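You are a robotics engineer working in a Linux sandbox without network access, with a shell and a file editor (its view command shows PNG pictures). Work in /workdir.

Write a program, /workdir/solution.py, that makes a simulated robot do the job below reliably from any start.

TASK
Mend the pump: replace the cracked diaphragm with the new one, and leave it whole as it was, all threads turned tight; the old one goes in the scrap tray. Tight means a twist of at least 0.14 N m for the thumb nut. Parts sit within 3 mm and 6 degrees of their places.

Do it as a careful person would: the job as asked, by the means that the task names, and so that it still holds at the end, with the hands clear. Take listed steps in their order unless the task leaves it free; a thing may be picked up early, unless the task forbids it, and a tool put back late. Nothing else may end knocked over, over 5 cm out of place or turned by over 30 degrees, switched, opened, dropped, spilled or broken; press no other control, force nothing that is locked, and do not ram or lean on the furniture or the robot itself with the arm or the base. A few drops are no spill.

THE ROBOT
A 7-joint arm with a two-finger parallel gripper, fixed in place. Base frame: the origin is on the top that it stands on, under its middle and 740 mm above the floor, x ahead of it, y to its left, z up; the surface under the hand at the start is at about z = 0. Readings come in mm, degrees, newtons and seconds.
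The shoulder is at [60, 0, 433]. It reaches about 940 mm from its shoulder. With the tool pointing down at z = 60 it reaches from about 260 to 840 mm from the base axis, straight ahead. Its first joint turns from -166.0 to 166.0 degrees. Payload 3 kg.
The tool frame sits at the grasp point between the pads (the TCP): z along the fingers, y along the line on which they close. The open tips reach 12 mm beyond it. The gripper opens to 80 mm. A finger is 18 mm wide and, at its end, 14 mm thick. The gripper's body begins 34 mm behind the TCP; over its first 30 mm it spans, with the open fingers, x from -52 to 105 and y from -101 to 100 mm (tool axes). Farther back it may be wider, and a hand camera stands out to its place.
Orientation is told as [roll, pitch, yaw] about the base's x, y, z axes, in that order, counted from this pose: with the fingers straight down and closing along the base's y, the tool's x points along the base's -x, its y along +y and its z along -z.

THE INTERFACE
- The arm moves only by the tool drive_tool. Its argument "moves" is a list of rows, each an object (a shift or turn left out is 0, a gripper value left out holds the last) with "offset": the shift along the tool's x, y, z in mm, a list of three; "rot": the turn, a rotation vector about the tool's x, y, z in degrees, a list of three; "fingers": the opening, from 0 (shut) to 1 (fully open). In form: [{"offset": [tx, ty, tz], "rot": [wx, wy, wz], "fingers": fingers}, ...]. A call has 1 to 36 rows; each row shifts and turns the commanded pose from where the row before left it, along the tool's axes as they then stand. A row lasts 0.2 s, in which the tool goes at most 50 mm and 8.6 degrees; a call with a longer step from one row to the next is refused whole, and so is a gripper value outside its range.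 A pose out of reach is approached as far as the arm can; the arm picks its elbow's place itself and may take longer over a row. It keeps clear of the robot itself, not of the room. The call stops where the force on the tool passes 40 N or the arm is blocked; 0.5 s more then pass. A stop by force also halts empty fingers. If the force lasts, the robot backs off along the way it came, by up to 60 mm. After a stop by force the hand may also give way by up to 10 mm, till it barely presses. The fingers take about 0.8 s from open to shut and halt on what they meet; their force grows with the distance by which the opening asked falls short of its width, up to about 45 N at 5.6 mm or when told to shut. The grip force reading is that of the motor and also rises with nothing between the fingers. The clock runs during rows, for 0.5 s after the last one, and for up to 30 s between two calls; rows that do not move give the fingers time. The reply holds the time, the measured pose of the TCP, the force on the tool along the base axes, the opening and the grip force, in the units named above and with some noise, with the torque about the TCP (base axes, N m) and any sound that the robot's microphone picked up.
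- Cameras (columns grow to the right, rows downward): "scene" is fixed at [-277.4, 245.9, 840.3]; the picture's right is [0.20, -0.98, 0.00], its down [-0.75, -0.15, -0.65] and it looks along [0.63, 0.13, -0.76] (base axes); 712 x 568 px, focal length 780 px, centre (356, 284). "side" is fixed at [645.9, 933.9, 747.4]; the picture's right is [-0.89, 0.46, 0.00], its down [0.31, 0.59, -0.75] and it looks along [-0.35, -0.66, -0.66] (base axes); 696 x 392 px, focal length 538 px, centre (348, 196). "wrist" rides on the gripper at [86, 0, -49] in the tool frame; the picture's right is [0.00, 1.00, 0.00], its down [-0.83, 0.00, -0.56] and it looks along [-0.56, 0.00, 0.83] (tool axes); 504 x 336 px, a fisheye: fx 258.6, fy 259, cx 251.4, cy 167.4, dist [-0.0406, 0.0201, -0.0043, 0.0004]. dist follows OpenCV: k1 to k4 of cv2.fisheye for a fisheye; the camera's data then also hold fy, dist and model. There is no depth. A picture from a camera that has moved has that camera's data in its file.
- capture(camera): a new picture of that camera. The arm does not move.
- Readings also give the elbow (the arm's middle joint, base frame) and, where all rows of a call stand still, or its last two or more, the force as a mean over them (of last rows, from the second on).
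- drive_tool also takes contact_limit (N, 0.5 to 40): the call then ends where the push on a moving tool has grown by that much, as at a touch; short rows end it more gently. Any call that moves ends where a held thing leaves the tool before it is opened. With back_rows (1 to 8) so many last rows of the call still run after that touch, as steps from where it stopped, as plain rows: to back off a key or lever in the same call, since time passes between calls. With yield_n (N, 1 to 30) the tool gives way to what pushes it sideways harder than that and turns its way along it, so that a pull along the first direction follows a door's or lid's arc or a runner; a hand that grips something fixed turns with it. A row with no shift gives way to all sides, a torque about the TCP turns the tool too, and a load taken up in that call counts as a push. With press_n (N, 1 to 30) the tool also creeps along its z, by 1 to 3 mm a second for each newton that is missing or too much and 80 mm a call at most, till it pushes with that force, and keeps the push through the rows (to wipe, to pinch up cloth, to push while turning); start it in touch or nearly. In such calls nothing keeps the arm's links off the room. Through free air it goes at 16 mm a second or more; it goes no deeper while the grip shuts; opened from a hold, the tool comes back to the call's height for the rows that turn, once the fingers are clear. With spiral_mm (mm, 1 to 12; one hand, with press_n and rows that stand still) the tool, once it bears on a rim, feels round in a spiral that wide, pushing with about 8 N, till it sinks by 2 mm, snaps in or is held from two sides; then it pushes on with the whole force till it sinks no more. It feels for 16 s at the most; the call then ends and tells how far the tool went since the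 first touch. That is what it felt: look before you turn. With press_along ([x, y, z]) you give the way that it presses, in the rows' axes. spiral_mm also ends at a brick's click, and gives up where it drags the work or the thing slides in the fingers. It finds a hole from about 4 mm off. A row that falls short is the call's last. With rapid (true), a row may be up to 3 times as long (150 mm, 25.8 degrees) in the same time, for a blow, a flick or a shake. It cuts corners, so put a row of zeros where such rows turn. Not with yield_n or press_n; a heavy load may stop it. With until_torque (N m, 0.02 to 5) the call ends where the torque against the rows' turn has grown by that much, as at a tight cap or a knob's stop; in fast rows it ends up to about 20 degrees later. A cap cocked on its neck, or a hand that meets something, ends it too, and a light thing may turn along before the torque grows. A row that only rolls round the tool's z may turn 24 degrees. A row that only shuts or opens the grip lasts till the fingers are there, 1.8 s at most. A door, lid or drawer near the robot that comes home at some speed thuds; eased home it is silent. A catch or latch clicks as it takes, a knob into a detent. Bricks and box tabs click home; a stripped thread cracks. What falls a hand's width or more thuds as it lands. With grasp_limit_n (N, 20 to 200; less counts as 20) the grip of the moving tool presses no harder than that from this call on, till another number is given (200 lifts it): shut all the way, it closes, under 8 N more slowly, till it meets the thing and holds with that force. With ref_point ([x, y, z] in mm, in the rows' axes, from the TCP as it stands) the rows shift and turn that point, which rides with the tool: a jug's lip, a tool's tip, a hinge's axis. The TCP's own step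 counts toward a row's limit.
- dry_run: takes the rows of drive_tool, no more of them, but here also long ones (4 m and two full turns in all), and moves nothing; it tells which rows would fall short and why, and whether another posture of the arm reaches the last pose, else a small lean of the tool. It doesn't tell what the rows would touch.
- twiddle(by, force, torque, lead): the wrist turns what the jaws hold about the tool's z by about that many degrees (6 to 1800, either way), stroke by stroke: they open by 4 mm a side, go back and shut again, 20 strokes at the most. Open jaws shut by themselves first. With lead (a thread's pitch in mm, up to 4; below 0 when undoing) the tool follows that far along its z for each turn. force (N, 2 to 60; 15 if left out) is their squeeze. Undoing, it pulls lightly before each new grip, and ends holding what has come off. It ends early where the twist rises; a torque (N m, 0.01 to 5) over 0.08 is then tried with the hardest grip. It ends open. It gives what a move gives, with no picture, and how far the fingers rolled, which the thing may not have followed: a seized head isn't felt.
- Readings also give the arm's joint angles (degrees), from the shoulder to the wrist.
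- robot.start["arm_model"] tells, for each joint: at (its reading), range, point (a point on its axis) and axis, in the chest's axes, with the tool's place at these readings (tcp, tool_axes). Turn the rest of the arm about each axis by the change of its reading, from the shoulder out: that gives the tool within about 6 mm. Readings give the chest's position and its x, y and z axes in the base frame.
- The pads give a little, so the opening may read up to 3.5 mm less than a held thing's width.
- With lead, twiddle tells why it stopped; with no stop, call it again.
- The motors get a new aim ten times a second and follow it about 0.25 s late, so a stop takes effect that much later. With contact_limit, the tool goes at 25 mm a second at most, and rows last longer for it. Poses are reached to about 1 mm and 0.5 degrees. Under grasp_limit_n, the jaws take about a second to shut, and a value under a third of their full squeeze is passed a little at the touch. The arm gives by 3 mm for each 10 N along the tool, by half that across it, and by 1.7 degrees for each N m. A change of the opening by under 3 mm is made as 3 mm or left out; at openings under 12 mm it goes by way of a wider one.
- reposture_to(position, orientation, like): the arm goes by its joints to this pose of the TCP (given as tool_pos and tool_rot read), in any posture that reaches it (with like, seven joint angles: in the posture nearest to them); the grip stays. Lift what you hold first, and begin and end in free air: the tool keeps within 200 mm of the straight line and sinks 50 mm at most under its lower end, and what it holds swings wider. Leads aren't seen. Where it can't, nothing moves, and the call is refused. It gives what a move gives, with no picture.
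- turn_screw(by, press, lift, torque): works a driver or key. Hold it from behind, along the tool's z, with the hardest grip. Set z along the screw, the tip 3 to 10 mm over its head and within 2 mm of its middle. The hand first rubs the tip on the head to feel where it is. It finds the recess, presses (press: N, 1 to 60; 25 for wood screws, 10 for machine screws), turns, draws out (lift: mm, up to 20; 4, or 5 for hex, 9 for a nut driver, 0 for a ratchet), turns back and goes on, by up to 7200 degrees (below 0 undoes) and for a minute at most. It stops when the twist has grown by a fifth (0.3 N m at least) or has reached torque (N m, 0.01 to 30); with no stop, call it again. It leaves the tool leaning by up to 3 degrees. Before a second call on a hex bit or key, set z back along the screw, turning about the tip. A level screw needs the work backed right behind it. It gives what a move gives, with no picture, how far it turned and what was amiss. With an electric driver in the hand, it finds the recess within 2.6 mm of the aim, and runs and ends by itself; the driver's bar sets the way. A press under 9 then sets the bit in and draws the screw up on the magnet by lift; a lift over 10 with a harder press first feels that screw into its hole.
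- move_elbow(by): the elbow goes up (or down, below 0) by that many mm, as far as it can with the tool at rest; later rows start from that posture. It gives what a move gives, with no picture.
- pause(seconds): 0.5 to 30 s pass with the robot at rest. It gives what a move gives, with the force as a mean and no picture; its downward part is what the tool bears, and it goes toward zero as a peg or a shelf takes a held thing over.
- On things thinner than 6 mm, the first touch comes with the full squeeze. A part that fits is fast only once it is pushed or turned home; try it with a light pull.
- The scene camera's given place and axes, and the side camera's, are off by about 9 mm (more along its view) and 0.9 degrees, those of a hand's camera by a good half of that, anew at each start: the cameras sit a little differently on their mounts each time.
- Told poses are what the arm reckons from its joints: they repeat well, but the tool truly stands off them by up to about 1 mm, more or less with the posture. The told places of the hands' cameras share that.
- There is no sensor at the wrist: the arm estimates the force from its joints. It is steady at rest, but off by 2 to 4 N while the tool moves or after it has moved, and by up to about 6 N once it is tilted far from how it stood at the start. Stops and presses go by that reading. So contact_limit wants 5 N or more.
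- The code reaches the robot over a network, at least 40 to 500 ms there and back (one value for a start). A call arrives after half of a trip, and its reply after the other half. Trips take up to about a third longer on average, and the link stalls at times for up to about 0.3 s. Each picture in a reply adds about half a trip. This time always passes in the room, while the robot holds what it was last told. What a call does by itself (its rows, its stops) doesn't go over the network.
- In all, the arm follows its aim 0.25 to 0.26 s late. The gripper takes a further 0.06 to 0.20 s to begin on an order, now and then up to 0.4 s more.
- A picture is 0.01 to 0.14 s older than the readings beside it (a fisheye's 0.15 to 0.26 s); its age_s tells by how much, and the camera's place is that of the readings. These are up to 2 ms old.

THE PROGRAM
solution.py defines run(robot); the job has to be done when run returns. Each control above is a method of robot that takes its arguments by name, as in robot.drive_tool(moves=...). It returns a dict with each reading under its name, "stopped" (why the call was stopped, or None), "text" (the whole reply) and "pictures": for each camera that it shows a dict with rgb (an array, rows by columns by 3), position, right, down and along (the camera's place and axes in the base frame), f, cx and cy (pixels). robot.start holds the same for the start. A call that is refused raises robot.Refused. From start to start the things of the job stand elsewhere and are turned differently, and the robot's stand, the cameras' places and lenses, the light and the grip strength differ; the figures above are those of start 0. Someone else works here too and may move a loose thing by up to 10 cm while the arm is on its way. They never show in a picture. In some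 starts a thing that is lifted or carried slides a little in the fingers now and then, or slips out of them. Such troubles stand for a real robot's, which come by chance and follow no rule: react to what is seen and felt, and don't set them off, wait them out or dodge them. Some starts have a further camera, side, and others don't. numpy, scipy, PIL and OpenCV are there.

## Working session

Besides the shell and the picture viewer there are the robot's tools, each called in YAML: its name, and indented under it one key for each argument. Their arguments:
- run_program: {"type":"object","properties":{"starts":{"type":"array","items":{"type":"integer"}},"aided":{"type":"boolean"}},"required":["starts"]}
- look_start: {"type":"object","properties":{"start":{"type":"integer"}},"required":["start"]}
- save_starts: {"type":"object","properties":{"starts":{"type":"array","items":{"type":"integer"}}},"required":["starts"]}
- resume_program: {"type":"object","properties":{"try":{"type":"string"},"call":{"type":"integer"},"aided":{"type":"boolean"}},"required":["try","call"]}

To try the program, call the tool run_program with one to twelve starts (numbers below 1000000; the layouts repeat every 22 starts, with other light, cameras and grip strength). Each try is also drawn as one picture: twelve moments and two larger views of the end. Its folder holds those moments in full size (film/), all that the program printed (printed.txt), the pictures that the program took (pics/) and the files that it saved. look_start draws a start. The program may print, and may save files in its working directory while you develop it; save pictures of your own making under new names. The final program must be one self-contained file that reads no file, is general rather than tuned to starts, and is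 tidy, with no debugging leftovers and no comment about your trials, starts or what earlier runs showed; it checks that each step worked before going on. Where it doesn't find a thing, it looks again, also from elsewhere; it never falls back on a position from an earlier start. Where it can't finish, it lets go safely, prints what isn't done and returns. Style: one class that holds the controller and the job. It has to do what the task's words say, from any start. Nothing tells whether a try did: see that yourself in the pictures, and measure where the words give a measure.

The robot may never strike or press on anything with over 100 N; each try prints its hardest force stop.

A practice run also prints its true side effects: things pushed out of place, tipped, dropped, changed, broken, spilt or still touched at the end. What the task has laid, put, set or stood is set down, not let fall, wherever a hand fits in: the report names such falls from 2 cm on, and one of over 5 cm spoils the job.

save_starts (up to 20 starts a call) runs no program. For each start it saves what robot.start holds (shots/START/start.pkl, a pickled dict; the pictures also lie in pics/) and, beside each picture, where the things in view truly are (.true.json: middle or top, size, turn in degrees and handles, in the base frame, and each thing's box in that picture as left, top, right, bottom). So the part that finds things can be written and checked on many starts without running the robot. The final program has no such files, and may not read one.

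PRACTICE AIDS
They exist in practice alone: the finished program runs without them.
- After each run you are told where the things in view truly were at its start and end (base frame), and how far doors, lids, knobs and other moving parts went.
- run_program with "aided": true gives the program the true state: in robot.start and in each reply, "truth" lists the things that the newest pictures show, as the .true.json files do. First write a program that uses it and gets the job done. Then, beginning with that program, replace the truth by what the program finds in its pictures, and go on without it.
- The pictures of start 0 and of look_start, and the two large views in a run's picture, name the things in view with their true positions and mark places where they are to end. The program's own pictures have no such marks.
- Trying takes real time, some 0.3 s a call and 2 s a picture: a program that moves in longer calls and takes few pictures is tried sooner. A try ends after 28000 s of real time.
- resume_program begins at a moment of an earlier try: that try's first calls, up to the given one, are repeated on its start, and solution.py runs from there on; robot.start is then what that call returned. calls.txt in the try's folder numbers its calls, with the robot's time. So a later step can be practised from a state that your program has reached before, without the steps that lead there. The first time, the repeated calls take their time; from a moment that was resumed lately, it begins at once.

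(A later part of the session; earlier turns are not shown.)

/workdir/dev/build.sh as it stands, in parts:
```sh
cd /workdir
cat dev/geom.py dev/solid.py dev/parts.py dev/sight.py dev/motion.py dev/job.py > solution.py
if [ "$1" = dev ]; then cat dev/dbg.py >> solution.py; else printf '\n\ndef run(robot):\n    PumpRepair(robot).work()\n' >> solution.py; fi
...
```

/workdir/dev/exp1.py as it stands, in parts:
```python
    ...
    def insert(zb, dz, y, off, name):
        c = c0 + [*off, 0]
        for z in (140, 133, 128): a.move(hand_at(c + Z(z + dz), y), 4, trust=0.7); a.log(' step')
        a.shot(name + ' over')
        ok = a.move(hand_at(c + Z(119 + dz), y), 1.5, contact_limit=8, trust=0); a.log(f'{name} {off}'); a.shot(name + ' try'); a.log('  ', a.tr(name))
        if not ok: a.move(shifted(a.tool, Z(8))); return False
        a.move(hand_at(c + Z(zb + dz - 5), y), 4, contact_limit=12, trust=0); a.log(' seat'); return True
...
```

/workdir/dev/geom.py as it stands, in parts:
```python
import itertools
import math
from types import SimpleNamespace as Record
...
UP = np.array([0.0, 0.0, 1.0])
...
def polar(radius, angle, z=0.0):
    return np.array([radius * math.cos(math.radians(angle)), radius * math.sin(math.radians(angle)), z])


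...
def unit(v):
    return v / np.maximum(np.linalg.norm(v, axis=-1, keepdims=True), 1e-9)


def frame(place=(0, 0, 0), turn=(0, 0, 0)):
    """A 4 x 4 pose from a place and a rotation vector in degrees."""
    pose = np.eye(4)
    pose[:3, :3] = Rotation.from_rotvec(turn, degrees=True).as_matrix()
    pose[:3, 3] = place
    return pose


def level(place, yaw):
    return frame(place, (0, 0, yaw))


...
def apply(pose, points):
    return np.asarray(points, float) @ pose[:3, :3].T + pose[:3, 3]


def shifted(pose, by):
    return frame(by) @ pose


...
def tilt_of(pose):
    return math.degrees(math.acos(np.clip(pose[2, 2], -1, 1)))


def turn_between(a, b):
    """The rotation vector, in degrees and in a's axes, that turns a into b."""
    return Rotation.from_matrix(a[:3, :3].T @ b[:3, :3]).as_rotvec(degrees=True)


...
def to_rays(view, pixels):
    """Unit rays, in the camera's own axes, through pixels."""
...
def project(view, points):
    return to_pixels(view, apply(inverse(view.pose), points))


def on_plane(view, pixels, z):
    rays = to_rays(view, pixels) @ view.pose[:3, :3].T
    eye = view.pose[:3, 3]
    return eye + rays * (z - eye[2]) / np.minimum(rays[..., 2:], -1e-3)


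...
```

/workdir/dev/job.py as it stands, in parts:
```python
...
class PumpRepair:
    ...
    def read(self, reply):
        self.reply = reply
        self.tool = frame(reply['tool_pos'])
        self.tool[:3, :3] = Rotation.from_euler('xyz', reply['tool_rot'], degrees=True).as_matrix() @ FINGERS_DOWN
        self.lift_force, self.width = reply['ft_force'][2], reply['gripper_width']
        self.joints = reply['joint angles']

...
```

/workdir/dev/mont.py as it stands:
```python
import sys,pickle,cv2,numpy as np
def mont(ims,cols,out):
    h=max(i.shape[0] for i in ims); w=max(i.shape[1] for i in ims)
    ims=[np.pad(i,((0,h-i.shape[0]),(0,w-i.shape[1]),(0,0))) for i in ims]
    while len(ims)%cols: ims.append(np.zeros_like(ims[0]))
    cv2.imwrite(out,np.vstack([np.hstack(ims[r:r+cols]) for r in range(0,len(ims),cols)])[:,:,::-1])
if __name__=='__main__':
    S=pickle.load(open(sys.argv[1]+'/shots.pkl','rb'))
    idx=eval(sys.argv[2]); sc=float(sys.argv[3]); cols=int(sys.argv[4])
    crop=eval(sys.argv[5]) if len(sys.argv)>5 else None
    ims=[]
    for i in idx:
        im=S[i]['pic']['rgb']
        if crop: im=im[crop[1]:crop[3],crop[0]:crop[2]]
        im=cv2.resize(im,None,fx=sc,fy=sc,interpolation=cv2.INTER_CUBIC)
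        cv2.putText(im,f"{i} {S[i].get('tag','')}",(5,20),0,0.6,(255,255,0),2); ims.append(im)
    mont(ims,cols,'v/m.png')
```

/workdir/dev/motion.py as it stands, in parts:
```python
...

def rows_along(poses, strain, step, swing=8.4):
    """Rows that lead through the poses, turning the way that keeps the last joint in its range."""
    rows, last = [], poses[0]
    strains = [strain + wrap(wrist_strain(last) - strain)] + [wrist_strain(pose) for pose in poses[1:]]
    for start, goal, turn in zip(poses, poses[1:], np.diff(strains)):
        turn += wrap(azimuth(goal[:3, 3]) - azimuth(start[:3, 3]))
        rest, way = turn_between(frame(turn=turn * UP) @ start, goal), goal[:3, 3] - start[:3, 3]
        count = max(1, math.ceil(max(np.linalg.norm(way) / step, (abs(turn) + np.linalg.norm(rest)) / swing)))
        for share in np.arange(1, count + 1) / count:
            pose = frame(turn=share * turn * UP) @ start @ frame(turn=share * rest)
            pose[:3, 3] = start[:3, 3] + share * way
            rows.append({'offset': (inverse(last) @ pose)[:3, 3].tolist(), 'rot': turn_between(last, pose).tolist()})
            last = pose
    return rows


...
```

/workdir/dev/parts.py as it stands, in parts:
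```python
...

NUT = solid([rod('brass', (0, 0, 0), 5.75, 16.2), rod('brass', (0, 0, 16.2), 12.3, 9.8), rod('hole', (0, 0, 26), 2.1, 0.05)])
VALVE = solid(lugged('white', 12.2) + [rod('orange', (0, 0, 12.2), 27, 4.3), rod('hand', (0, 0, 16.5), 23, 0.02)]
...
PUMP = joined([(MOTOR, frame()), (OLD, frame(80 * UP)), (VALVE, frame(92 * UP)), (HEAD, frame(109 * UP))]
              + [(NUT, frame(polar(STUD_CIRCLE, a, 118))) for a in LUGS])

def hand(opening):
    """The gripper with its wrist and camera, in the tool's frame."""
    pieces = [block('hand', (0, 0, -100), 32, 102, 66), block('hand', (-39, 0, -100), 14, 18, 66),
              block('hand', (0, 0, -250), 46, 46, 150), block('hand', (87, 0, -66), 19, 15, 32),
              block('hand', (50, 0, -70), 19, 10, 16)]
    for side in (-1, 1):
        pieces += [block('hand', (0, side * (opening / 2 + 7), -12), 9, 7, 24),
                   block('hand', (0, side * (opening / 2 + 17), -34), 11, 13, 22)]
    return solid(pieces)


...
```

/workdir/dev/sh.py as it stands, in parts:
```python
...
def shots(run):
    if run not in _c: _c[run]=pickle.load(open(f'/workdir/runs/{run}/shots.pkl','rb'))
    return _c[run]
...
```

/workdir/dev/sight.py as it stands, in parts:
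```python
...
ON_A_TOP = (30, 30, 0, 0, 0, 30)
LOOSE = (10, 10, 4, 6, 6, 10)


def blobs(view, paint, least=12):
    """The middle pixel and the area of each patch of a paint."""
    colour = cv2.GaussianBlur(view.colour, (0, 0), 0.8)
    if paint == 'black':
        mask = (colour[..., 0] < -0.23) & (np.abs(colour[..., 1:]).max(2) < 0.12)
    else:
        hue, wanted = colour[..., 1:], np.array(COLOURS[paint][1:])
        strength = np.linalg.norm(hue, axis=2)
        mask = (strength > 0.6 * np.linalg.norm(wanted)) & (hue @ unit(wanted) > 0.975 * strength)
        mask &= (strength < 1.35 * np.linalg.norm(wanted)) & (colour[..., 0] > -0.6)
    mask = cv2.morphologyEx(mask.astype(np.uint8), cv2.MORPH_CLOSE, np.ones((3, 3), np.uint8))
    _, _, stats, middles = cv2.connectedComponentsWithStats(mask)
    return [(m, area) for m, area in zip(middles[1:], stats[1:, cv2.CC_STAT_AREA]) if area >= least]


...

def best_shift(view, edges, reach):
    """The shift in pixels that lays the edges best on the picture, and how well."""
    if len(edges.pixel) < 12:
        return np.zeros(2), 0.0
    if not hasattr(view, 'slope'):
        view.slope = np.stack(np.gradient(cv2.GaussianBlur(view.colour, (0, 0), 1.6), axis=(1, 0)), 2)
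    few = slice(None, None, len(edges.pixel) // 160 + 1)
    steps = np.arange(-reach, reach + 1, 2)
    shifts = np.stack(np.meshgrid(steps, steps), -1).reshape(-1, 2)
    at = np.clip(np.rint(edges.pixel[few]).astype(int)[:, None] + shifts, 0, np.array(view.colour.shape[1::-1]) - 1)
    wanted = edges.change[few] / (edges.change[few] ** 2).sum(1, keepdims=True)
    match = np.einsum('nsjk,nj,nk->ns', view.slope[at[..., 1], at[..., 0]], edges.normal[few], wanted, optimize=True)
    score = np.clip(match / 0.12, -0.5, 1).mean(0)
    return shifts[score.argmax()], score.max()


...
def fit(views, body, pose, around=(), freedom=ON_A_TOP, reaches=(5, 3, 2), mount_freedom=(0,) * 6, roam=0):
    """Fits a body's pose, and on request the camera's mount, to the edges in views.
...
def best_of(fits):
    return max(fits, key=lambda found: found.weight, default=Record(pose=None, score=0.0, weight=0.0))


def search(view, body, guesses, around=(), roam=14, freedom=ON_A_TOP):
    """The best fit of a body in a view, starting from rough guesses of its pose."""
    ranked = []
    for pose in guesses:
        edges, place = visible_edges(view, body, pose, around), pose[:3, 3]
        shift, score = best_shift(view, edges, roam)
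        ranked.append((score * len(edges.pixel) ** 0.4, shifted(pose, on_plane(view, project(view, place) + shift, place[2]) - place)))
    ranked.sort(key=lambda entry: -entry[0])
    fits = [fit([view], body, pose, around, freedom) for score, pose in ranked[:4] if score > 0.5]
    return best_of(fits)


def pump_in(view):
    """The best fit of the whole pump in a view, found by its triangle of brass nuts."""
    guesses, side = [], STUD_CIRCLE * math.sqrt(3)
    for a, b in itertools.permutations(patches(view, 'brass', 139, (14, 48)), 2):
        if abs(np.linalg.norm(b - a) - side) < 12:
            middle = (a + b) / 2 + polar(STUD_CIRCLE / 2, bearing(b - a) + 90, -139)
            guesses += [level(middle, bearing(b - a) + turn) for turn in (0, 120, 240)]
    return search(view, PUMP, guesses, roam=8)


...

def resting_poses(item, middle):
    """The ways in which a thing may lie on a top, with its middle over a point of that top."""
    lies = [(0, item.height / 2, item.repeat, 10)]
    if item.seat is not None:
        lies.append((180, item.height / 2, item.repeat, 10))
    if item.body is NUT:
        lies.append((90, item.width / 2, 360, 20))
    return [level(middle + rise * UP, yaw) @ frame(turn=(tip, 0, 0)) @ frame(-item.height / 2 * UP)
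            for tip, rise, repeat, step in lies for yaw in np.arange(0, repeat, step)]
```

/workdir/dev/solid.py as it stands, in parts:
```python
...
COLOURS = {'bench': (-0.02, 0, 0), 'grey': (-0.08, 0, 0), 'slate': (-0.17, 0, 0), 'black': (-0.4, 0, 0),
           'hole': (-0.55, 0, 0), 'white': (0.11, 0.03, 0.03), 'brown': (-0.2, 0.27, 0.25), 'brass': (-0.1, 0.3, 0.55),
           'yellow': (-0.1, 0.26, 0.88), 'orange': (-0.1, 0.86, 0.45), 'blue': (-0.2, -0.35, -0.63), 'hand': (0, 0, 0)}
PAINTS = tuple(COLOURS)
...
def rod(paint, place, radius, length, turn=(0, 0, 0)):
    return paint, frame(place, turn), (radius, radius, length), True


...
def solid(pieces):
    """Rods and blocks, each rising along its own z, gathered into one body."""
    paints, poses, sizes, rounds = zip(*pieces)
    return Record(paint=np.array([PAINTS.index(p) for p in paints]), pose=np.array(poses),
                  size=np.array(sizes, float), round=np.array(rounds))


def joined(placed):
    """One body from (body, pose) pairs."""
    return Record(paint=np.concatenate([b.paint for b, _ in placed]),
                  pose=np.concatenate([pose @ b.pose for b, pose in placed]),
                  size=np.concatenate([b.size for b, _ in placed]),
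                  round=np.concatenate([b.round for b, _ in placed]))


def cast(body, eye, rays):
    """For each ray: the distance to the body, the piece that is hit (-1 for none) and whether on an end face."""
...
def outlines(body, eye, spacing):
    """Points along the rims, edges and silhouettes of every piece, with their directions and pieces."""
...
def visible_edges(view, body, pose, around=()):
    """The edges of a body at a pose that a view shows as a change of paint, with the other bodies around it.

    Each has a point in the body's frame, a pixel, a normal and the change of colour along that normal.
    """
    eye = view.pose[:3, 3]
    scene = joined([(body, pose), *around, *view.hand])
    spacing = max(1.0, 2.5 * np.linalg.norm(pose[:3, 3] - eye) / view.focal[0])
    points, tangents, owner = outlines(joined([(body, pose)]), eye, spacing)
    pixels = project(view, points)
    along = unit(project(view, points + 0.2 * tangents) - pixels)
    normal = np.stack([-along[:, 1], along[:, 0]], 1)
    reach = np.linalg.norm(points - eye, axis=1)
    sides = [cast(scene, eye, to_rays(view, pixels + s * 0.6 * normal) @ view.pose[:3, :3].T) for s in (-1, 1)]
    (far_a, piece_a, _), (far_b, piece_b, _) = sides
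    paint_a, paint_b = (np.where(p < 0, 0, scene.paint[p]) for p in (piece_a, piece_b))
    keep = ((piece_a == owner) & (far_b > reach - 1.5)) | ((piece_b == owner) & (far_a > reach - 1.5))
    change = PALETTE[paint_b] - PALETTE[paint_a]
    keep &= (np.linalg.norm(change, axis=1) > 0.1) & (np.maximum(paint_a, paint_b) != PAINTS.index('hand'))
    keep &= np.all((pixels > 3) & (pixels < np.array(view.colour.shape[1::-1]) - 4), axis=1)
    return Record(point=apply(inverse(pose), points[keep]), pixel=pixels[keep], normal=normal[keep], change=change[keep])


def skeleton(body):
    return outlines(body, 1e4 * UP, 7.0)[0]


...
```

run_program:
  starts: [0,1,2,8,13,14,16,20]
  aided: true

```text
start 0: the program ran to its end; ended at 382 s after 166 calls; force stops 0; side effects: none; picture: runs/016_start0/film.png
truly, at the start (base frame, mm): new diaphragm middle [294.0, 318.0, 6.0], turned -97.0 degrees; valve plate middle [406.0, 371.0, 100.0], turned -135.0 degrees; seal ring middle [400.0, 378.0, 107.0], turned -135.0 degrees; pump head middle [406.0, 371.0, 121.0], turned -135.0 degrees; thumb nut middle [428.0, 350.0, 131.0], turned -135.0 degrees; thumb nut middle [410.0, 417.0, 131.0], turned -135.0 degrees; thumb nut middle [361.0, 368.0, 131.0], turned -135.0 degrees; cracked diaphragm middle [406.0, 371.0, 86.0], turned -135.0 degrees; scrap top [223.0, 131.0, 4.0], turned -132.0 degrees
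truly, at the end (base frame, mm): new diaphragm middle [294.0, 318.0, 6.0], turned -97.0 degrees; valve plate middle [407.0, 372.0, 100.0], turned -135.0 degrees; seal ring middle [400.0, 379.0, 107.0], turned -135.0 degrees; pump head middle [407.0, 372.0, 121.0], turned -135.0 degrees; thumb nut middle [509.0, 500.0, 13.0], turned -54.0 degrees; thumb nut middle [447.0, 536.0, 13.0], turned -48.0 degrees; thumb nut middle [376.0, 540.0, 13.0], turned -44.0 degrees; cracked diaphragm middle [407.0, 372.0, 86.0], turned -135.0 degrees; scrap top [223.0, 131.0, 4.0], turned -132.0 degrees; leaflet middle [609.0, 254.0, 133.0], turned -137.0 degrees; scrap tray middle [223.0, 131.0, 14.0], turned -132.0 degrees
Stopped: the pump head would not go to its place. Not done: take the pump apart; lay the cracked diaphragm in the scrap tray; fit the new diaphragm, the valve plate and the head; turn the thumb nuts tight.

start 1: the program ran to its end; ended at 811 s after 388 calls; force stops 0; side effects: none; picture: runs/016_start1/film.png
truly, at the start (base frame, mm): new diaphragm middle [337.0, 339.0, 6.0], turned 178.0 degrees; valve plate middle [230.0, 406.0, 100.0], turned 45.0 degrees; seal ring middle [237.0, 400.0, 107.0], turned 45.0 degrees; pump head middle [230.0, 406.0, 121.0], turned 45.0 degrees; thumb nut middle [209.0, 428.0, 131.0], turned 45.0 degrees; thumb nut middle [226.0, 361.0, 131.0], turned 45.0 degrees; thumb nut middle [275.0, 410.0, 131.0], turned 45.0 degrees; cracked diaphragm middle [230.0, 406.0, 86.0], turned 45.0 degrees; scrap top [414.0, 647.0, 4.0], turned 48.0 degrees
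truly, at the end (base frame, mm): new diaphragm middle [235.0, 390.0, 86.0], turned 165.0 degrees; valve plate middle [235.0, 390.0, 100.0], turned 165.0 degrees; seal ring middle [238.0, 399.0, 106.0], turned 165.0 degrees; pump head middle [230.0, 406.0, 120.0], turned 46.0 degrees; thumb nut middle [209.0, 428.0, 130.0], turned -154.0 degrees; thumb nut middle [226.0, 361.0, 130.0], turned 94.0 degrees; thumb nut middle [275.0, 410.0, 130.0], turned -74.0 degrees; cracked diaphragm middle [396.0, 624.0, 10.0], turned 91.0 degrees; scrap top [414.0, 647.0, 4.0], turned 48.0 degrees; leaflet middle [89.0, 525.0, 133.0], turned 44.0 degrees; scrap tray middle [414.0, 647.0, 14.0], turned 48.0 degrees
The pump is mended.

start 2: the program ran to its end; ended at 330 s after 166 calls; force stops 0; side effects: none; picture: runs/016_start2/film.png
truly, at the start (base frame, mm): new diaphragm middle [699.0, 495.0, 6.0], turned 20.0 degrees; valve plate middle [477.0, 301.0, 100.0], turned -135.0 degrees; seal ring middle [470.0, 307.0, 107.0], turned -135.0 degrees; pump head middle [477.0, 301.0, 121.0], turned -135.0 degrees; thumb nut middle [499.0, 279.0, 131.0], turned -135.0 degrees; thumb nut middle [481.0, 346.0, 131.0], turned -135.0 degrees; thumb nut middle [432.0, 297.0, 131.0], turned -135.0 degrees; cracked diaphragm middle [477.0, 301.0, 86.0], turned -135.0 degrees; scrap top [293.0, 60.0, 4.0], turned -132.0 degrees; leaflet middle [625.0, 107.0, 133.0], turned -133.0 degrees; scrap tray middle [293.0, 60.0, 14.0], turned -132.0 degrees
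truly, at the end (base frame, mm): new diaphragm middle [699.0, 495.0, 6.0], turned 20.0 degrees; valve plate middle [478.0, 301.0, 100.0], turned -135.0 degrees; seal ring middle [471.0, 308.0, 107.0], turned -135.0 degrees; pump head middle [478.0, 301.0, 121.0], turned -135.0 degrees; thumb nut middle [604.0, 405.0, 13.0], turned -42.0 degrees; thumb nut middle [551.0, 453.0, 13.0], turned -45.0 degrees; thumb nut middle [480.0, 472.0, 13.0], turned -39.0 degrees; cracked diaphragm middle [478.0, 301.0, 86.0], turned -135.0 degrees; scrap top [293.0, 60.0, 4.0], turned -132.0 degrees; leaflet middle [625.0, 107.0, 133.0], turned -133.0 degrees; scrap tray middle [293.0, 60.0, 14.0], turned -132.0 degrees
Stopped: the pump head would not go to its place. Not done: take the pump apart; lay the cracked diaphragm in the scrap tray; fit the new diaphragm, the valve plate and the head; turn the thumb nuts tight.

start 8: the program ran to its end; ended at 352 s after 166 calls; force stops 0; side effects: none; picture: runs/016_start8/film.png
truly, at the start (base frame, mm): new diaphragm middle [394.0, 364.0, 6.0], turned 79.0 degrees; valve plate middle [336.0, 442.0, 100.0], turned -135.0 degrees; seal ring middle [329.0, 449.0, 107.0], turned -135.0 degrees; pump head middle [336.0, 442.0, 121.0], turned -135.0 degrees; thumb nut middle [357.0, 421.0, 131.0], turned -135.0 degrees; thumb nut middle [339.0, 488.0, 131.0], turned -135.0 degrees; thumb nut middle [290.0, 439.0, 131.0], turned -135.0 degrees; cracked diaphragm middle [336.0, 442.0, 86.0], turned -135.0 degrees; scrap top [152.0, 201.0, 4.0], turned -132.0 degrees
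truly, at the end (base frame, mm): new diaphragm middle [394.0, 364.0, 6.0], turned 79.0 degrees; valve plate middle [336.0, 443.0, 100.0], turned -135.0 degrees; seal ring middle [329.0, 450.0, 107.0], turned -135.0 degrees; pump head middle [336.0, 443.0, 121.0], turned -135.0 degrees; thumb nut middle [414.0, 591.0, 13.0], turned -44.0 degrees; thumb nut middle [346.0, 615.0, 13.0], turned -43.0 degrees; thumb nut middle [275.0, 606.0, 13.0], turned -39.0 degrees; cracked diaphragm middle [336.0, 443.0, 86.0], turned -135.0 degrees; scrap top [152.0, 201.0, 4.0], turned -132.0 degrees; leaflet middle [563.0, 216.0, 133.0], turned -133.0 degrees; scrap tray middle [152.0, 201.0, 14.0], turned -132.0 degrees
Stopped: the pump head would not go to its place. Not done: take the pump apart; lay the cracked diaphragm in the scrap tray; fit the new diaphragm, the valve plate and the head; turn the thumb nuts tight.

start 13: the program ran to its end; ended at 587 s after 287 calls; force stops 0; side effects: none; picture: runs/016_start13/film.png
truly, at the start (base frame, mm): new diaphragm middle [269.0, 242.0, 6.0], turned -87.0 degrees; valve plate middle [336.0, 371.0, 100.0], turned 45.0 degrees; seal ring middle [343.0, 364.0, 107.0], turned 45.0 degrees; pump head middle [336.0, 371.0, 121.0], turned 45.0 degrees; thumb nut middle [315.0, 393.0, 131.0], turned 45.0 degrees; thumb nut middle [333.0, 326.0, 131.0], turned 45.0 degrees; thumb nut middle [382.0, 375.0, 131.0], turned 45.0 degrees; cracked diaphragm middle [336.0, 371.0, 86.0], turned 45.0 degrees; scrap top [520.0, 612.0, 4.0], turned 48.0 degrees
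truly, at the end (base frame, mm): new diaphragm middle [352.0, 367.0, 86.0], turned -75.0 degrees; valve plate middle [335.0, 371.0, 100.0], turned 45.0 degrees; seal ring middle [343.0, 365.0, 107.0], turned 45.0 degrees; pump head middle [336.0, 370.0, 121.0], turned 45.0 degrees; thumb nut middle [315.0, 393.0, 131.0], turned -35.0 degrees; thumb nut middle [441.0, 552.0, 10.0], turned 140.0 degrees; thumb nut middle [177.0, 372.0, 13.0], turned 152.0 degrees; cracked diaphragm middle [504.0, 610.0, 10.0], turned 69.0 degrees; scrap top [520.0, 612.0, 4.0], turned 48.0 degrees; scrap tray middle [520.0, 612.0, 14.0], turned 48.0 degrees; leaflet middle [203.0, 684.0, 133.0], turned 42.0 degrees
Stopped: the thumb nut has fallen over. Not done: turn the thumb nuts tight.

start 14: the program ran to its end; ended at 344 s after 166 calls; force stops 0; side effects: none; picture: runs/016_start14/film.png
truly, at the start (base frame, mm): new diaphragm middle [517.0, 205.0, 6.0], turned 17.0 degrees; valve plate middle [477.0, 301.0, 100.0], turned -135.0 degrees; seal ring middle [470.0, 308.0, 107.0], turned -135.0 degrees; pump head middle [477.0, 301.0, 121.0], turned -135.0 degrees; thumb nut middle [499.0, 279.0, 131.0], turned -135.0 degrees; thumb nut middle [481.0, 346.0, 131.0], turned -135.0 degrees; thumb nut middle [432.0, 297.0, 131.0], turned -135.0 degrees; cracked diaphragm middle [477.0, 301.0, 86.0], turned -135.0 degrees; scrap top [293.0, 60.0, 4.0], turned -132.0 degrees; leaflet middle [633.0, 45.0, 133.0], turned -138.0 degrees; filter carton middle [382.0, -318.0, 45.0], turned -139.0 degrees; scrap tray middle [293.0, 60.0, 14.0], turned -132.0 degrees
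truly, at the end (base frame, mm): new diaphragm middle [517.0, 205.0, 6.0], turned 17.0 degrees; valve plate middle [478.0, 301.0, 100.0], turned -135.0 degrees; seal ring middle [471.0, 308.0, 107.0], turned -135.0 degrees; pump head middle [478.0, 301.0, 121.0], turned -135.0 degrees; thumb nut middle [602.0, 406.0, 13.0], turned -43.0 degrees; thumb nut middle [548.0, 454.0, 13.0], turned -45.0 degrees; thumb nut middle [480.0, 472.0, 13.0], turned -40.0 degrees; cracked diaphragm middle [477.0, 301.0, 86.0], turned -135.0 degrees; scrap top [293.0, 60.0, 4.0], turned -132.0 degrees; leaflet middle [633.0, 45.0, 133.0], turned -138.0 degrees; scrap tray middle [293.0, 60.0, 14.0], turned -132.0 degrees
Stopped: the pump head would not go to its place. Not done: take the pump apart; lay the cracked diaphragm in the scrap tray; fit the new diaphragm, the valve plate and the head; turn the thumb nuts tight.

start 16: the program ran to its end; ended at 664 s after 346 calls; force stops 0; side effects: none; picture: runs/016_start16/film.png
truly, at the start (base frame, mm): new diaphragm middle [295.0, -125.0, 6.0], turned 108.0 degrees; valve plate middle [450.0, -75.0, 100.0], turned 0.0 degrees; pump head middle [450.0, -75.0, 121.0], turned 0.0 degrees; thumb nut middle [450.0, -45.0, 131.0], turned 0.0 degrees; thumb nut middle [415.0, -105.0, 131.0], turned 0.0 degrees; thumb nut middle [485.0, -105.0, 131.0], turned 0.0 degrees; cracked diaphragm middle [450.0, -75.0, 86.0], turned 0.0 degrees; scrap top [750.0, -35.0, 4.0], turned 3.0 degrees
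truly, at the end (base frame, mm): new diaphragm middle [449.0, -75.0, 86.0], turned 0.0 degrees; valve plate middle [450.0, -75.0, 100.0], turned 0.0 degrees; seal ring middle [450.0, -85.0, 107.0], turned 0.0 degrees; pump head middle [449.0, -75.0, 121.0], turned 0.0 degrees; thumb nut middle [450.0, -45.0, 131.0], turned -102.0 degrees; thumb nut middle [415.0, -105.0, 131.0], turned -107.0 degrees; thumb nut middle [330.0, -215.0, 10.0], turned 66.0 degrees; cracked diaphragm middle [747.0, -26.0, 10.0], turned 12.0 degrees; scrap top [750.0, -35.0, 4.0], turned 3.0 degrees
Stopped: the thumb nut has fallen over. Not done: turn the thumb nuts tight.

start 20: the program ran to its end; ended at 369 s after 176 calls; force stops 0; side effects: none; picture: runs/016_start20/film.png
truly, at the start (base frame, mm): new diaphragm middle [12.0, 347.0, 6.0], turned 13.0 degrees; valve plate middle [75.0, 500.0, 100.0], turned 90.0 degrees; seal ring middle [85.0, 500.0, 107.0], turned 90.0 degrees; pump head middle [75.0, 500.0, 121.0], turned 90.0 degrees; thumb nut middle [45.0, 500.0, 131.0], turned 90.0 degrees; thumb nut middle [105.0, 465.0, 131.0], turned 90.0 degrees; thumb nut middle [105.0, 535.0, 131.0], turned 90.0 degrees; cracked diaphragm middle [75.0, 500.0, 86.0], turned 90.0 degrees; scrap top [35.0, 800.0, 4.0], turned 93.0 degrees; leaflet middle [-222.0, 478.0, 133.0], turned 97.0 degrees
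truly, at the end (base frame, mm): new diaphragm middle [12.0, 347.0, 6.0], turned 13.0 degrees; valve plate middle [229.0, 564.0, 8.0], turned 87.0 degrees; seal ring middle [238.0, 563.0, 15.0], turned 87.0 degrees; pump head middle [189.0, 380.0, 12.0], turned 85.0 degrees; thumb nut middle [93.0, 664.0, 13.0], turned 164.0 degrees; thumb nut middle [23.0, 653.0, 13.0], turned -180.0 degrees; thumb nut middle [104.0, 338.0, 13.0], turned 170.0 degrees; cracked diaphragm middle [190.0, 676.0, 6.0], turned 93.0 degrees; scrap top [35.0, 800.0, 4.0], turned 93.0 degrees; scrap tray middle [35.0, 800.0, 14.0], turned 93.0 degrees
Stopped: the hand does not reach into the scrap tray. Not done: lay the cracked diaphragm in the scrap tray; fit the new diaphragm, the valve plate and the head; turn the thumb nuts tight.
```

```bash
cd /workdir; sed -n '/bring pump/,$p' runs/016_start0/log.txt | head -9| cut -c1-120; echo ---1; sed -n '/tighten/,$p' runs/016_start1/log.txt | cut -c1-120; echo ---13; grep -n -B6 -A7 "dropped" runs/016_start13/log.txt | cut -c1-130; tail -4 runs/016_start13/log.txt; echo ---16;  grep -n -B4 -A8 "dropped" runs/016_start16/log.txt | cut -c1-130; tail -4 runs/016_start16/log.txt; echo ---20; sed -n '/ scrap$/,$p' runs/016_start20/log.txt | cut -c1-120
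```

```text
289 bring pump  
291  recognise= #18 pump 0.83(399.3,377.7,109.0 y-135.0 t0.0) 
291  pick pump #18
291   best_grip= pump (399.3,377.7,122.5 y-225.0 t0.0v) 
301   ! [399.0, 378.5, 141.4] 135 w 69.9 q -20 -105 row 4: F changed by 
301  pick= False 
303  recognise= #20 pump 0.81(399.9,378.0,108.5 y-135.3 t1.4) 
303  pick pump #20
303   best_grip= pump (399.7,378.2,122.0 y-225.3 t0.0v) 
---1
729 tighten 90.0
750  ! [208.4, 427.4, 146.5] 69 w 23.6 q -23 -20 row 16: the torque g
756  ! [208.7, 428.2, 147.7] -150 w 23.6 q 3 -135 row 4: the torque gr
757 tighten= True  
757 tighten 210.0
765  ! [226.4, 361.0, 147.1] -177 w 24.0 q -5 -124 row 6: the torque gr
773  ! [226.6, 360.6, 147.0] 97 w 24.0 q -19 -52 row 13: the torque g
774 tighten= True  
774 tighten 330.0
796  ! [276.4, 409.6, 146.7] 165 w 23.6 q -20 -122 row 7: the torque gr
803  ! [275.8, 409.7, 146.8] 149 w 23.6 q -21 -106 row 9: the torque gr
804 tighten= True  
809 at_home= thumb (209.1,427.5,118.0 y45.1 t0.0)  True 0.95(208.2,427.6,117.4 y31.2 t1.0)
809 at_home= thumb (227.1,360.7,118.0 y45.1 t0.0)  True 0.96(227.9,360.6,118.2 y49.0 t2.7)
809 at_home= thumb (276.0,409.8,118.0 y45.1 t0.0)  True 0.89(275.3,409.5,118.1 y35.3 t2.0)
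809 withdraw
---13
582  recognise= #62 thumb 0.71(448.9,561.7,12.0 y-37.8 t90.0) 
584  recognise= #63 thumb 0.93(437.0,550.0,26.0 y-178.4 t0.0v) 
584  pick thumb #63
584 withdraw
---16
127-644   best_grip= thumb (339.8,-205.2,26.0 y9.0 t0.0v) 
128-659  start_nut 330.0
129-660   ! [339.9, -205.2, 188.4] 9 w 0.0 q 49 -44 row 5: the held thing left the tool; the commanded pose is n
130-660   SOUND thud
131:660   dropped= True 
132-660  start_nut= False 
133-661  recognise= #71 thumb 0.77(318.7,-220.5,12.0 y-244.1 t90.0) 
134-661  pick thumb #71
135-661 withdraw
660  start_nut= False 
661  recognise= #71 thumb 0.77(318.7,-220.5,12.0 y-244.1 t90.0) 
661  pick thumb #71
661 withdraw
---20
352  scrap
352   measure_grip= True #32 (0.3,-0.1,14.5 y29.7 t0.4v) w55.6
354   recognise= #33 scrap 0.78(33.7,802.7,-0.0 y-267.1 t0.0) 
354 withdraw
354  park
354   measure_grip= True #34 (0.2,0.3,14.0 y29.9 t0.5v) w55.4
357   set_down (199.2,676.4,14.0 y-236.6 t0.5v) 0
359    measure_grip= True #36 (0.1,0.1,13.9 y29.8 t0.4v) w55.4
363    ! [200.0, 676.9, 14.6] 123 w 55.4 q 21 -28 row 7: F changed by 
```

```bash
cd /workdir; grep -v "best_grip\|F changed" runs/016_start13/log.txt | cut -c1-100 | awk 'NR>8' | grep -v "^[0-9]* *\(park\|bring\|pick\)" | head -90; grep -h "SOUND" runs/016_*/log.txt
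```

```text
21 unscrew thumb 90.0
88  pull_test= False F 0.4 z 154.0
90    measure_grip= True #6 (-2.0,0.3,25.5 y-0.0 t0.6v) w24.1
95    set_down (444.5,493.1,25.6 y-262.8 t0.6v) 0
97     measure_grip= True #8 (-0.7,0.6,25.2 y-0.0 t0.8v) w24.1
107   recognise= #9 thumb 1.00(443.9,493.2,0.0 y-252.0 t0.0) 
107 unscrew thumb 210.0
173  pull_test= False F -2.1 z 154.1
174    measure_grip= True #10 (-1.0,0.2,25.9 y-0.0 t0.8v) w24.1
179    set_down (379.7,524.6,25.9 y-256.3 t0.8v) 0
181     measure_grip= True #12 (-0.1,0.8,26.1 y-0.0 t0.4v) w24.1
191   recognise= #13 thumb 0.96(379.3,524.7,0.0 y-269.3 t0.0) 
191 unscrew thumb 330.0
257  pull_test= False F -0.7 z 153.7
259    measure_grip= True #14 (2.3,0.5,25.4 y0.0 t5.2v) w24.1
264    set_down (178.3,372.7,25.5 y-242.6 t5.2v) 0
266     measure_grip= True #16 (1.0,0.6,26.2 y0.0 t4.8v) w24.1
275   recognise= #17 thumb 0.99(177.5,372.5,0.0 y-232.9 t0.0) 
277  recognise= #18 pump 0.81(343.6,364.3,109.0 y45.0 t0.0) 
291   measure_grip= True #20 (0.7,0.2,13.3 y29.8 t0.1v) w55.7
293   set_down (378.1,203.8,13.3 y77.6 t0.1v) 0
296    measure_grip= True #22 (0.2,0.4,13.1 y29.9 t0.2v) w55.7
305  recognise= #23 pump 0.79(377.6,203.1,0.0 y47.7 t0.0) 
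307  recognise= #24 valve 0.92(343.0,364.5,92.0 y44.8 t0.0) 
320   measure_grip= True #26 (0.6,0.3,13.3 y30.0 t0.2v) w55.4
323   set_down (495.4,301.0,13.3 y79.6 t0.2v) 0
326    measure_grip= True #28 (0.4,-0.1,13.1 y30.1 t0.1v) w55.4
335  recognise= #29 valve 0.98(494.7,300.3,0.0 y49.8 t0.0) 
337  recognise= #30 cracked 0.94(342.5,364.5,80.0 y44.8 t0.0) 
350  scrap
350   measure_grip= True #32 (0.6,0.5,14.4 y29.8 t0.4v) w55.4
354   recognise= #33 scrap 0.82(520.6,614.6,0.0 y47.8 t0.0) 
354   set_down (513.9,607.1,18.7 y-261.8 t0.0v) 4.0
357    measure_grip= True #34 (0.2,0.5,14.2 y29.7 t0.2v) w55.4
368  recognise= #35 cracked 0.84(513.4,607.1,4.0 y68.9 t0.0) 
371  recognise= #36 new 0.84(259.5,241.3,-0.0 y32.4 t0.0) 
384  thread_on
384   measure_grip= True #38 (-0.2,0.1,14.0 y29.8 t0.4v) w55.4
387   measure_grip= True #39 (-0.8,0.1,15.0 y25.6 t0.1v) w55.4
400  recognise= #40 new 0.92(342.4,364.3,80.2 y44.8 t0.2) 
405  at_home= new (342.9,364.5,80.0 y44.9 t0.0)  True 0.95(342.3,364.4,79.8 y45.0 t0.4)
408  recognise= #43 valve 0.98(495.1,300.3,0.0 y49.8 t0.0) 
422  thread_on
422   measure_grip= True #45 (0.0,0.1,13.2 y30.5 t0.1v) w55.4
426   measure_grip= True #46 (-0.3,-0.7,13.9 y30.5 t0.6v) w55.4
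439  recognise= #47 valve 0.90(342.2,364.0,92.4 y44.8 t0.2) 
444  at_home= valve (342.9,364.5,92.0 y44.9 t0.0)  True 0.92(342.6,364.2,92.0 y44.9 t0.3)
446  recognise= #50 pump 0.79(377.5,202.6,0.0 y47.7 t0.0) 
460  thread_on
460   measure_grip= True #52 (0.3,0.2,13.4 y29.6 t0.5v) w55.7
464   measure_grip= True #53 (-0.5,0.3,13.4 y29.7 t0.8v) w55.7
476  recognise= #54 pump 0.85(342.5,363.1,109.5 y44.8 t0.2) 
481  at_home= pump (342.9,364.5,109.0 y44.9 t0.0)  True 0.80(343.0,363.3,108.8 y44.7 t0.2)
481 screw_on thumb 90.0
483  recognise= #57 thumb 0.98(444.1,492.6,0.0 y-265.9 t0.0) 
499  start_nut 90.0
504   measure_grip= True #59 (-1.6,0.1,26.0 y-6.5 t0.5v) w23.8
515   pull_test= True F -9.2 z 148.0
568 screw_on thumb 210.0
570  recognise= #60 thumb 0.99(379.9,523.7,0.0 y-254.5 t0.0) 
582  recognise= #62 thumb 0.71(448.9,561.7,12.0 y-37.8 t90.0) 
584  recognise= #63 thumb 0.93(437.0,550.0,26.0 y-178.4 t0.0v) 
584 withdraw
660   SOUND thud
```

```bash
cd /workdir; python3 dev/sh.py 016_start13 '[60,61,62,63]' 1 2; python3 - <<'E'
import sys; sys.path.insert(0,'/workdir/dev')
from sh import *
for i in (60,61,62,63):
    s=shots('016_start13')[i]; print(i,s['tag'],s['tool'][:3,3],[{k:v for k,v in t.items() if k not in('box','name','handles')} for t in s['truth'] if t['name']=='thumb nut' and t['centre'][2]<50])
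E
grep -n "57[0-9]\.\|58[0-9]\." runs/016_start13/calls.txt | tr '\n' ';'
```

```text
60 570s [379.7 524.4 190.7] [{'centre': [379.0, 524.0, 13.0], 'size': [25.0, 25.0, 26.0], 'yaw': 136.0, 'tilt': 0, 'foot_top_z': [0.0, 26.0]}, {'centre': [177.0, 372.0, 13.0], 'size': [25.0, 25.0, 26.0], 'yaw': 152.0, 'tilt': 0, 'foot_top_z': [0.0, 26.0]}]
61 580s [379.9 523.9  71. ] [{'centre': [441.0, 552.0, 10.0], 'size': [25.0, 25.0, 26.0], 'yaw': 140.0, 'tilt': 69, 'foot_top_z': [-9.0, 29.0]}, {'centre': [177.0, 372.0, 13.0], 'size': [25.0, 25.0, 26.0], 'yaw': 152.0, 'tilt': 0, 'foot_top_z': [0.0, 26.0]}]
62 582s [380.8 523.1 189.9] [{'centre': [441.0, 552.0, 10.0], 'size': [25.0, 25.0, 26.0], 'yaw': 140.0, 'tilt': 69, 'foot_top_z': [-9.0, 29.0]}, {'centre': [177.0, 372.0, 13.0], 'size': [25.0, 25.0, 26.0], 'yaw': 152.0, 'tilt': 0, 'foot_top_z': [0.0, 26.0]}]
63 584s [449.6 561.3 190.2] [{'centre': [441.0, 552.0, 10.0], 'size': [25.0, 25.0, 26.0], 'yaw': 140.0, 'tilt': 69, 'foot_top_z': [-9.0, 29.0]}, {'centre': [177.0, 372.0, 13.0], 'size': [25.0, 25.0, 26.0], 'yaw': 152.0, 'tilt': 0, 'foot_top_z': [0.0, 26.0]}]
276:276 570.1 s drive_tool;277:277 570.3 s capture;278:278 575.3 s dry_run;279:279 576.4 s drive_tool;280:280 580.3 s drive_tool;281:281 580.5 s capture;282:282 582.4 s drive_tool;283:283 582.6 s capture;284:284 584.3 s drive_tool;285:285 584.5 s capture;286:286 585.9 s drive_tool;287:287 587.2 s drive_tool;
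```

View /workdir/v/m.png

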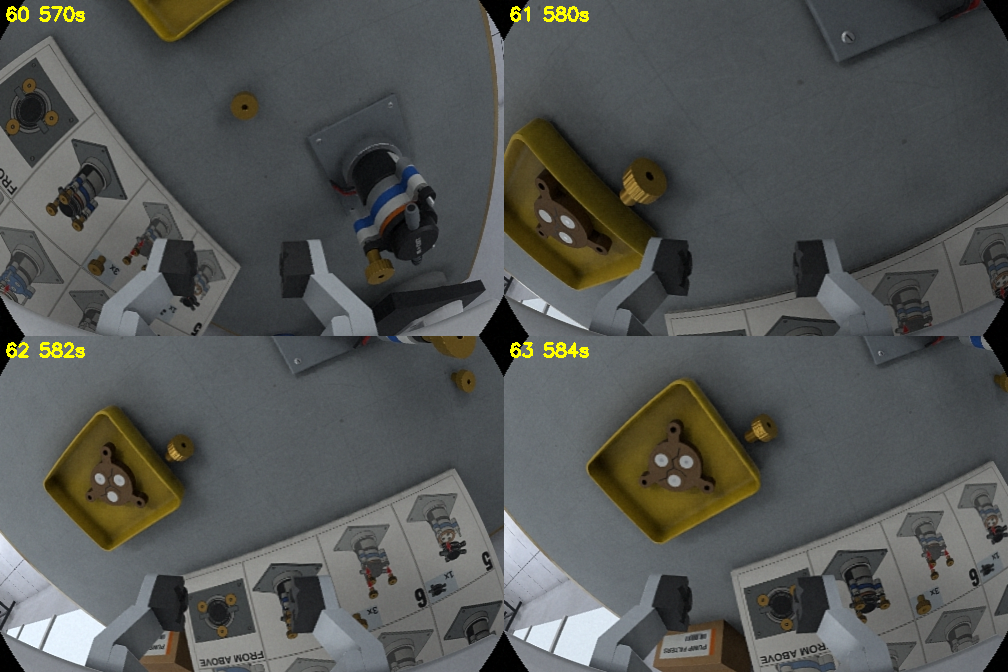

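```bash
cd /workdir; cp -r dev /tmp/dev_016; python3 - <<'E'
# ---------------- geom
s=open('dev/geom.py').read()
s=s.replace("import itertools\n","import functools\nimport itertools\n")
s=s.replace('''def turn_between''','''def angle_between(a, b):
    return math.degrees(math.acos(np.clip(unit(a) @ unit(b), -1, 1)))


def turn_between''').replace('''    return math.degrees(math.acos(np.clip(pose[2, 2], -1, 1)))
''','''    return angle_between(pose[:3, 2], UP)
''')
s=s.replace('''def on_plane(view, pixels, z):
    rays = to_rays(view, pixels) @ view.pose[:3, :3].T
    eye = view.pose[:3, 3]
''','''def sight_lines(view, pixels):
    return to_rays(view, pixels) @ view.pose[:3, :3].T


def on_plane(view, pixels, z):
    eye, rays = view.pose[:3, 3], sight_lines(view, pixels)
''')
open('dev/geom.py','w').write(s.rstrip('\n')+'\n\n\n')
# ---------------- solid
s=open('dev/solid.py').read()
s=s.replace("to_rays(view, pixels + s * 0.6 * normal) @ view.pose[:3, :3].T","sight_lines(view, pixels + s * 0.6 * normal)")
s=s.replace('''    return outlines(body, 1e4 * UP, 7.0)[0]
''','''    """Points all over a body's edges."""
    if not hasattr(body, 'skeleton'):
        body.skeleton = outlines(body, 1e4 * UP, 6.0)[0]
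    return body.skeleton


def rested(body, pose, top):
    """The pose, raised or lowered until the body rests on a top."""
    return shifted(pose, (top - apply(pose, skeleton(body))[:, 2].min()) * UP)
''')
open('dev/solid.py','w').write(s)
# ---------------- parts
s=open('dev/parts.py').read()
s=s.replace("""NUT = solid([rod('brass', (0, 0, 0), 5.75, 16.2), rod('brass', (0, 0, 16.2), 12.3, 9.8), rod('hole', (0, 0, 26), 2.1, 0.05)])""",
"""NUT = solid([rod('brass', (0, 0, 0), 5.75, 16.2), rod('brass', (0, 0, 16.2), 12.3, 9.8)]
            + [rod('hole', (0, 0, z), 2.1, 0.05) for z in (-0.05, 26)])""")
s=s.replace("def hand(opening):","@functools.lru_cache(maxsize=32)\ndef hand(opening):")
open('dev/parts.py','w').write(s)
# ---------------- sight
s=open('dev/sight.py').read()
a=s.index("def blobs"); b=s.index("def best_shift")
s=s[:a]+'''def blobs(view, paint, known=()):
    """The middle pixel and the width in pixels of each patch of a paint that known bodies do not account for."""
    colour = cv2.GaussianBlur(view.colour, (0, 0), 0.8)
    if paint == 'black':
        mask = (colour[..., 0] < -0.23) & (np.abs(colour[..., 1:]).max(2) < 0.12)
    else:
        hue, wanted = colour[..., 1:], np.array(COLOURS[paint][1:])
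        strength = np.linalg.norm(hue, axis=2)
        mask = (strength > 0.6 * np.linalg.norm(wanted)) & (hue @ unit(wanted) > 0.975 * strength)
        mask &= (strength < 1.35 * np.linalg.norm(wanted)) & (colour[..., 0] > -0.6)
    if known and mask.any():
        scene, explained = joined([*known, *view.hand]), np.zeros_like(mask)
        piece = cast(scene, view.pose[:3, 3], sight_lines(view, np.argwhere(mask)[:, ::-1]))[1]
        explained[mask] = (piece >= 0) & np.isin(scene.paint[piece], [PAINTS.index(paint), PAINTS.index('hand')])
        mask &= ~ndimage.binary_dilation(explained, iterations=3)
    mask = cv2.morphologyEx(mask.astype(np.uint8), cv2.MORPH_CLOSE, np.ones((3, 3), np.uint8))
    _, _, stats, middles = cv2.connectedComponentsWithStats(mask)
    return [(m, 2 * math.sqrt(area / math.pi)) for m, area in zip(middles[1:], stats[1:, cv2.CC_STAT_AREA]) if area >= 12]


def sized(view, place, pixels, across):
    """Tells whether a width in pixels is, at a place, within a range of mm."""
    return across[0] < pixels * np.linalg.norm(place - view.pose[:3, 3]) / view.focal[0] < across[1]


def patches(view, paint, z, across, known=()):
    """Where patches of a paint and of a size lie, if they are at a height."""
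    places = [(on_plane(view, pixel, z), width) for pixel, width in blobs(view, paint, known)]
    return [place for place, width in places if sized(view, place, width, across)]


def crossings(views, paint, across, known):
    """The points where two views' lines of sight to patches of a paint and of a size meet."""
    eyes, found = [view.pose[:3, 3] for view in views], []
    for pair in itertools.product(*(blobs(view, paint, known) for view in views)):
        a, b = (sight_lines(view, pixel) for view, (pixel, _) in zip(views, pair))
        far = np.linalg.lstsq(np.stack([a, -b], 1), eyes[1] - eyes[0], rcond=None)[0]
        p, q = eyes[0] + far[0] * a, eyes[1] + far[1] * b
        if (math.dist(p, q) < across[1] / 4 and -10 < p[2] < 175
                and all(sized(view, p, width, (0.7 * across[0], across[1])) for view, (_, width) in zip(views, pair))):
            found.append((p + q) / 2)
    return found


'''+s[b:]
a=s.index("def search"); b=s.index("def pump_in")
s=s[:a]+'''def search(views, body, guesses, around=(), roam=14, freedom=ON_A_TOP):
    """The best fit of a body in one or two views, starting from rough guesses of its pose."""
    ranked = []
    for pose in guesses:
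        merit, moves, place = 0.0, [], pose[:3, 3]
        for view in views:
            edges = visible_edges(view, body, pose, around)
            shift, score = best_shift(view, edges, roam)
            merit += score * len(edges.pixel) ** 0.4
            if score > 0:
                moves.append(on_plane(view, project(view, place) + shift, place[2]) - place)
        if merit > 0.5:
            ranked.append((merit, shifted(pose, np.mean(moves, 0))))
    ranked.sort(key=lambda entry: -entry[0])
    return best_of(fit(views, body, pose, around, freedom, roam=6 * (len(views) - 1)) for _, pose in ranked[:4 * len(views)])


'''+s[b:]
s=s.replace("return search(view, PUMP, guesses, roam=8)","return search([view], PUMP, guesses, roam=8)")
a=s.index("def resting_poses")
s=s[:a]+'''def resting_poses(item, place):
    """The ways in which a thing may lie on the bench with its middle over a place."""
    lies = [(0, item.repeat, 10)]
    if item.body is NUT:
        lies += [(68, 360, 20), (90, 360, 20), (180, 1, 10)]
    return [rested(item.body, level(place, yaw) @ frame(turn=(tip, 0, 0)) @ frame(-item.height / 2 * UP), 0)
            for tip, repeat, step in lies for yaw in np.arange(0, repeat, step)]


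def any_poses(item, middle):
    """The ways in which a part may have lodged with its middle at a point."""
    tips = (35, 68, 90, 125, 180) if item.body is NUT else (18, 38, 60)
    turns = [(0, 0, 0)] + [polar(tip, way) for tip in tips for way in range(0, 360, 45)]
    return [frame(middle, turn) @ level(-item.height / 2 * UP, spin) for turn in turns for spin in np.arange(0, item.repeat, 20)]


'''
s=s.replace("LOOSE = (10, 10, 4, 6, 6, 10)","LOOSE = (10, 10, 4, 6, 6, 10)\nADRIFT = (15, 15, 15, 20, 20, 20)")
open('dev/sight.py','w').write(s)
# ---------------- motion
s=open('dev/motion.py').read()
s=s.replace('''def rows_along''','''def backed(tool, by):
    return tool @ frame(-by * UP)


def rows_along''')
open('dev/motion.py','w').write(s+'\n')
E
grep -n "    def " dev/job.py | awk -F'def ' '{printf "%s%s ", $1, $2}' | sed 's/(self[^)]*)://g; s/ \+/ /g'
```

```text
12: __init__ 30: read 37: drive 51: rows_to 54: move 57: feel 61: fingers 64: way_to 68: reachable 71: rise 75: unwind 87: travel 101: dropped 113: look 119: scene 125: look_round 134: pump_sightings 141: find_pump 164: survey 176: candidates 189: stack_top 193: on_pump 196: recognise 212: view_over 220: places_to_try 235: locate 249: measure_grip 265: room 277: best_grip 293: seating 298: free_spots 315: lowered 319: standing 326: upright 332: scrapping 347: pick 377: lift_off 388: let_go 395: set_down 411: park 433: scrap 445: thread_on 450: seated(): 476: bring 488: parked 491: in_tray 495: close_views 503: at_home 512: seated 517: over_stud 521: straddle 527: regrip 532: strokes 541: pull_test 548: release_nut 553: hold_nut 557: unscrew 572: catch 585: start_nut 608: on_stud 612: screw_on 629: tighten 646: take_apart 652: scrap_old 657: build_up 661: fasten 676: withdraw 689: work 
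```

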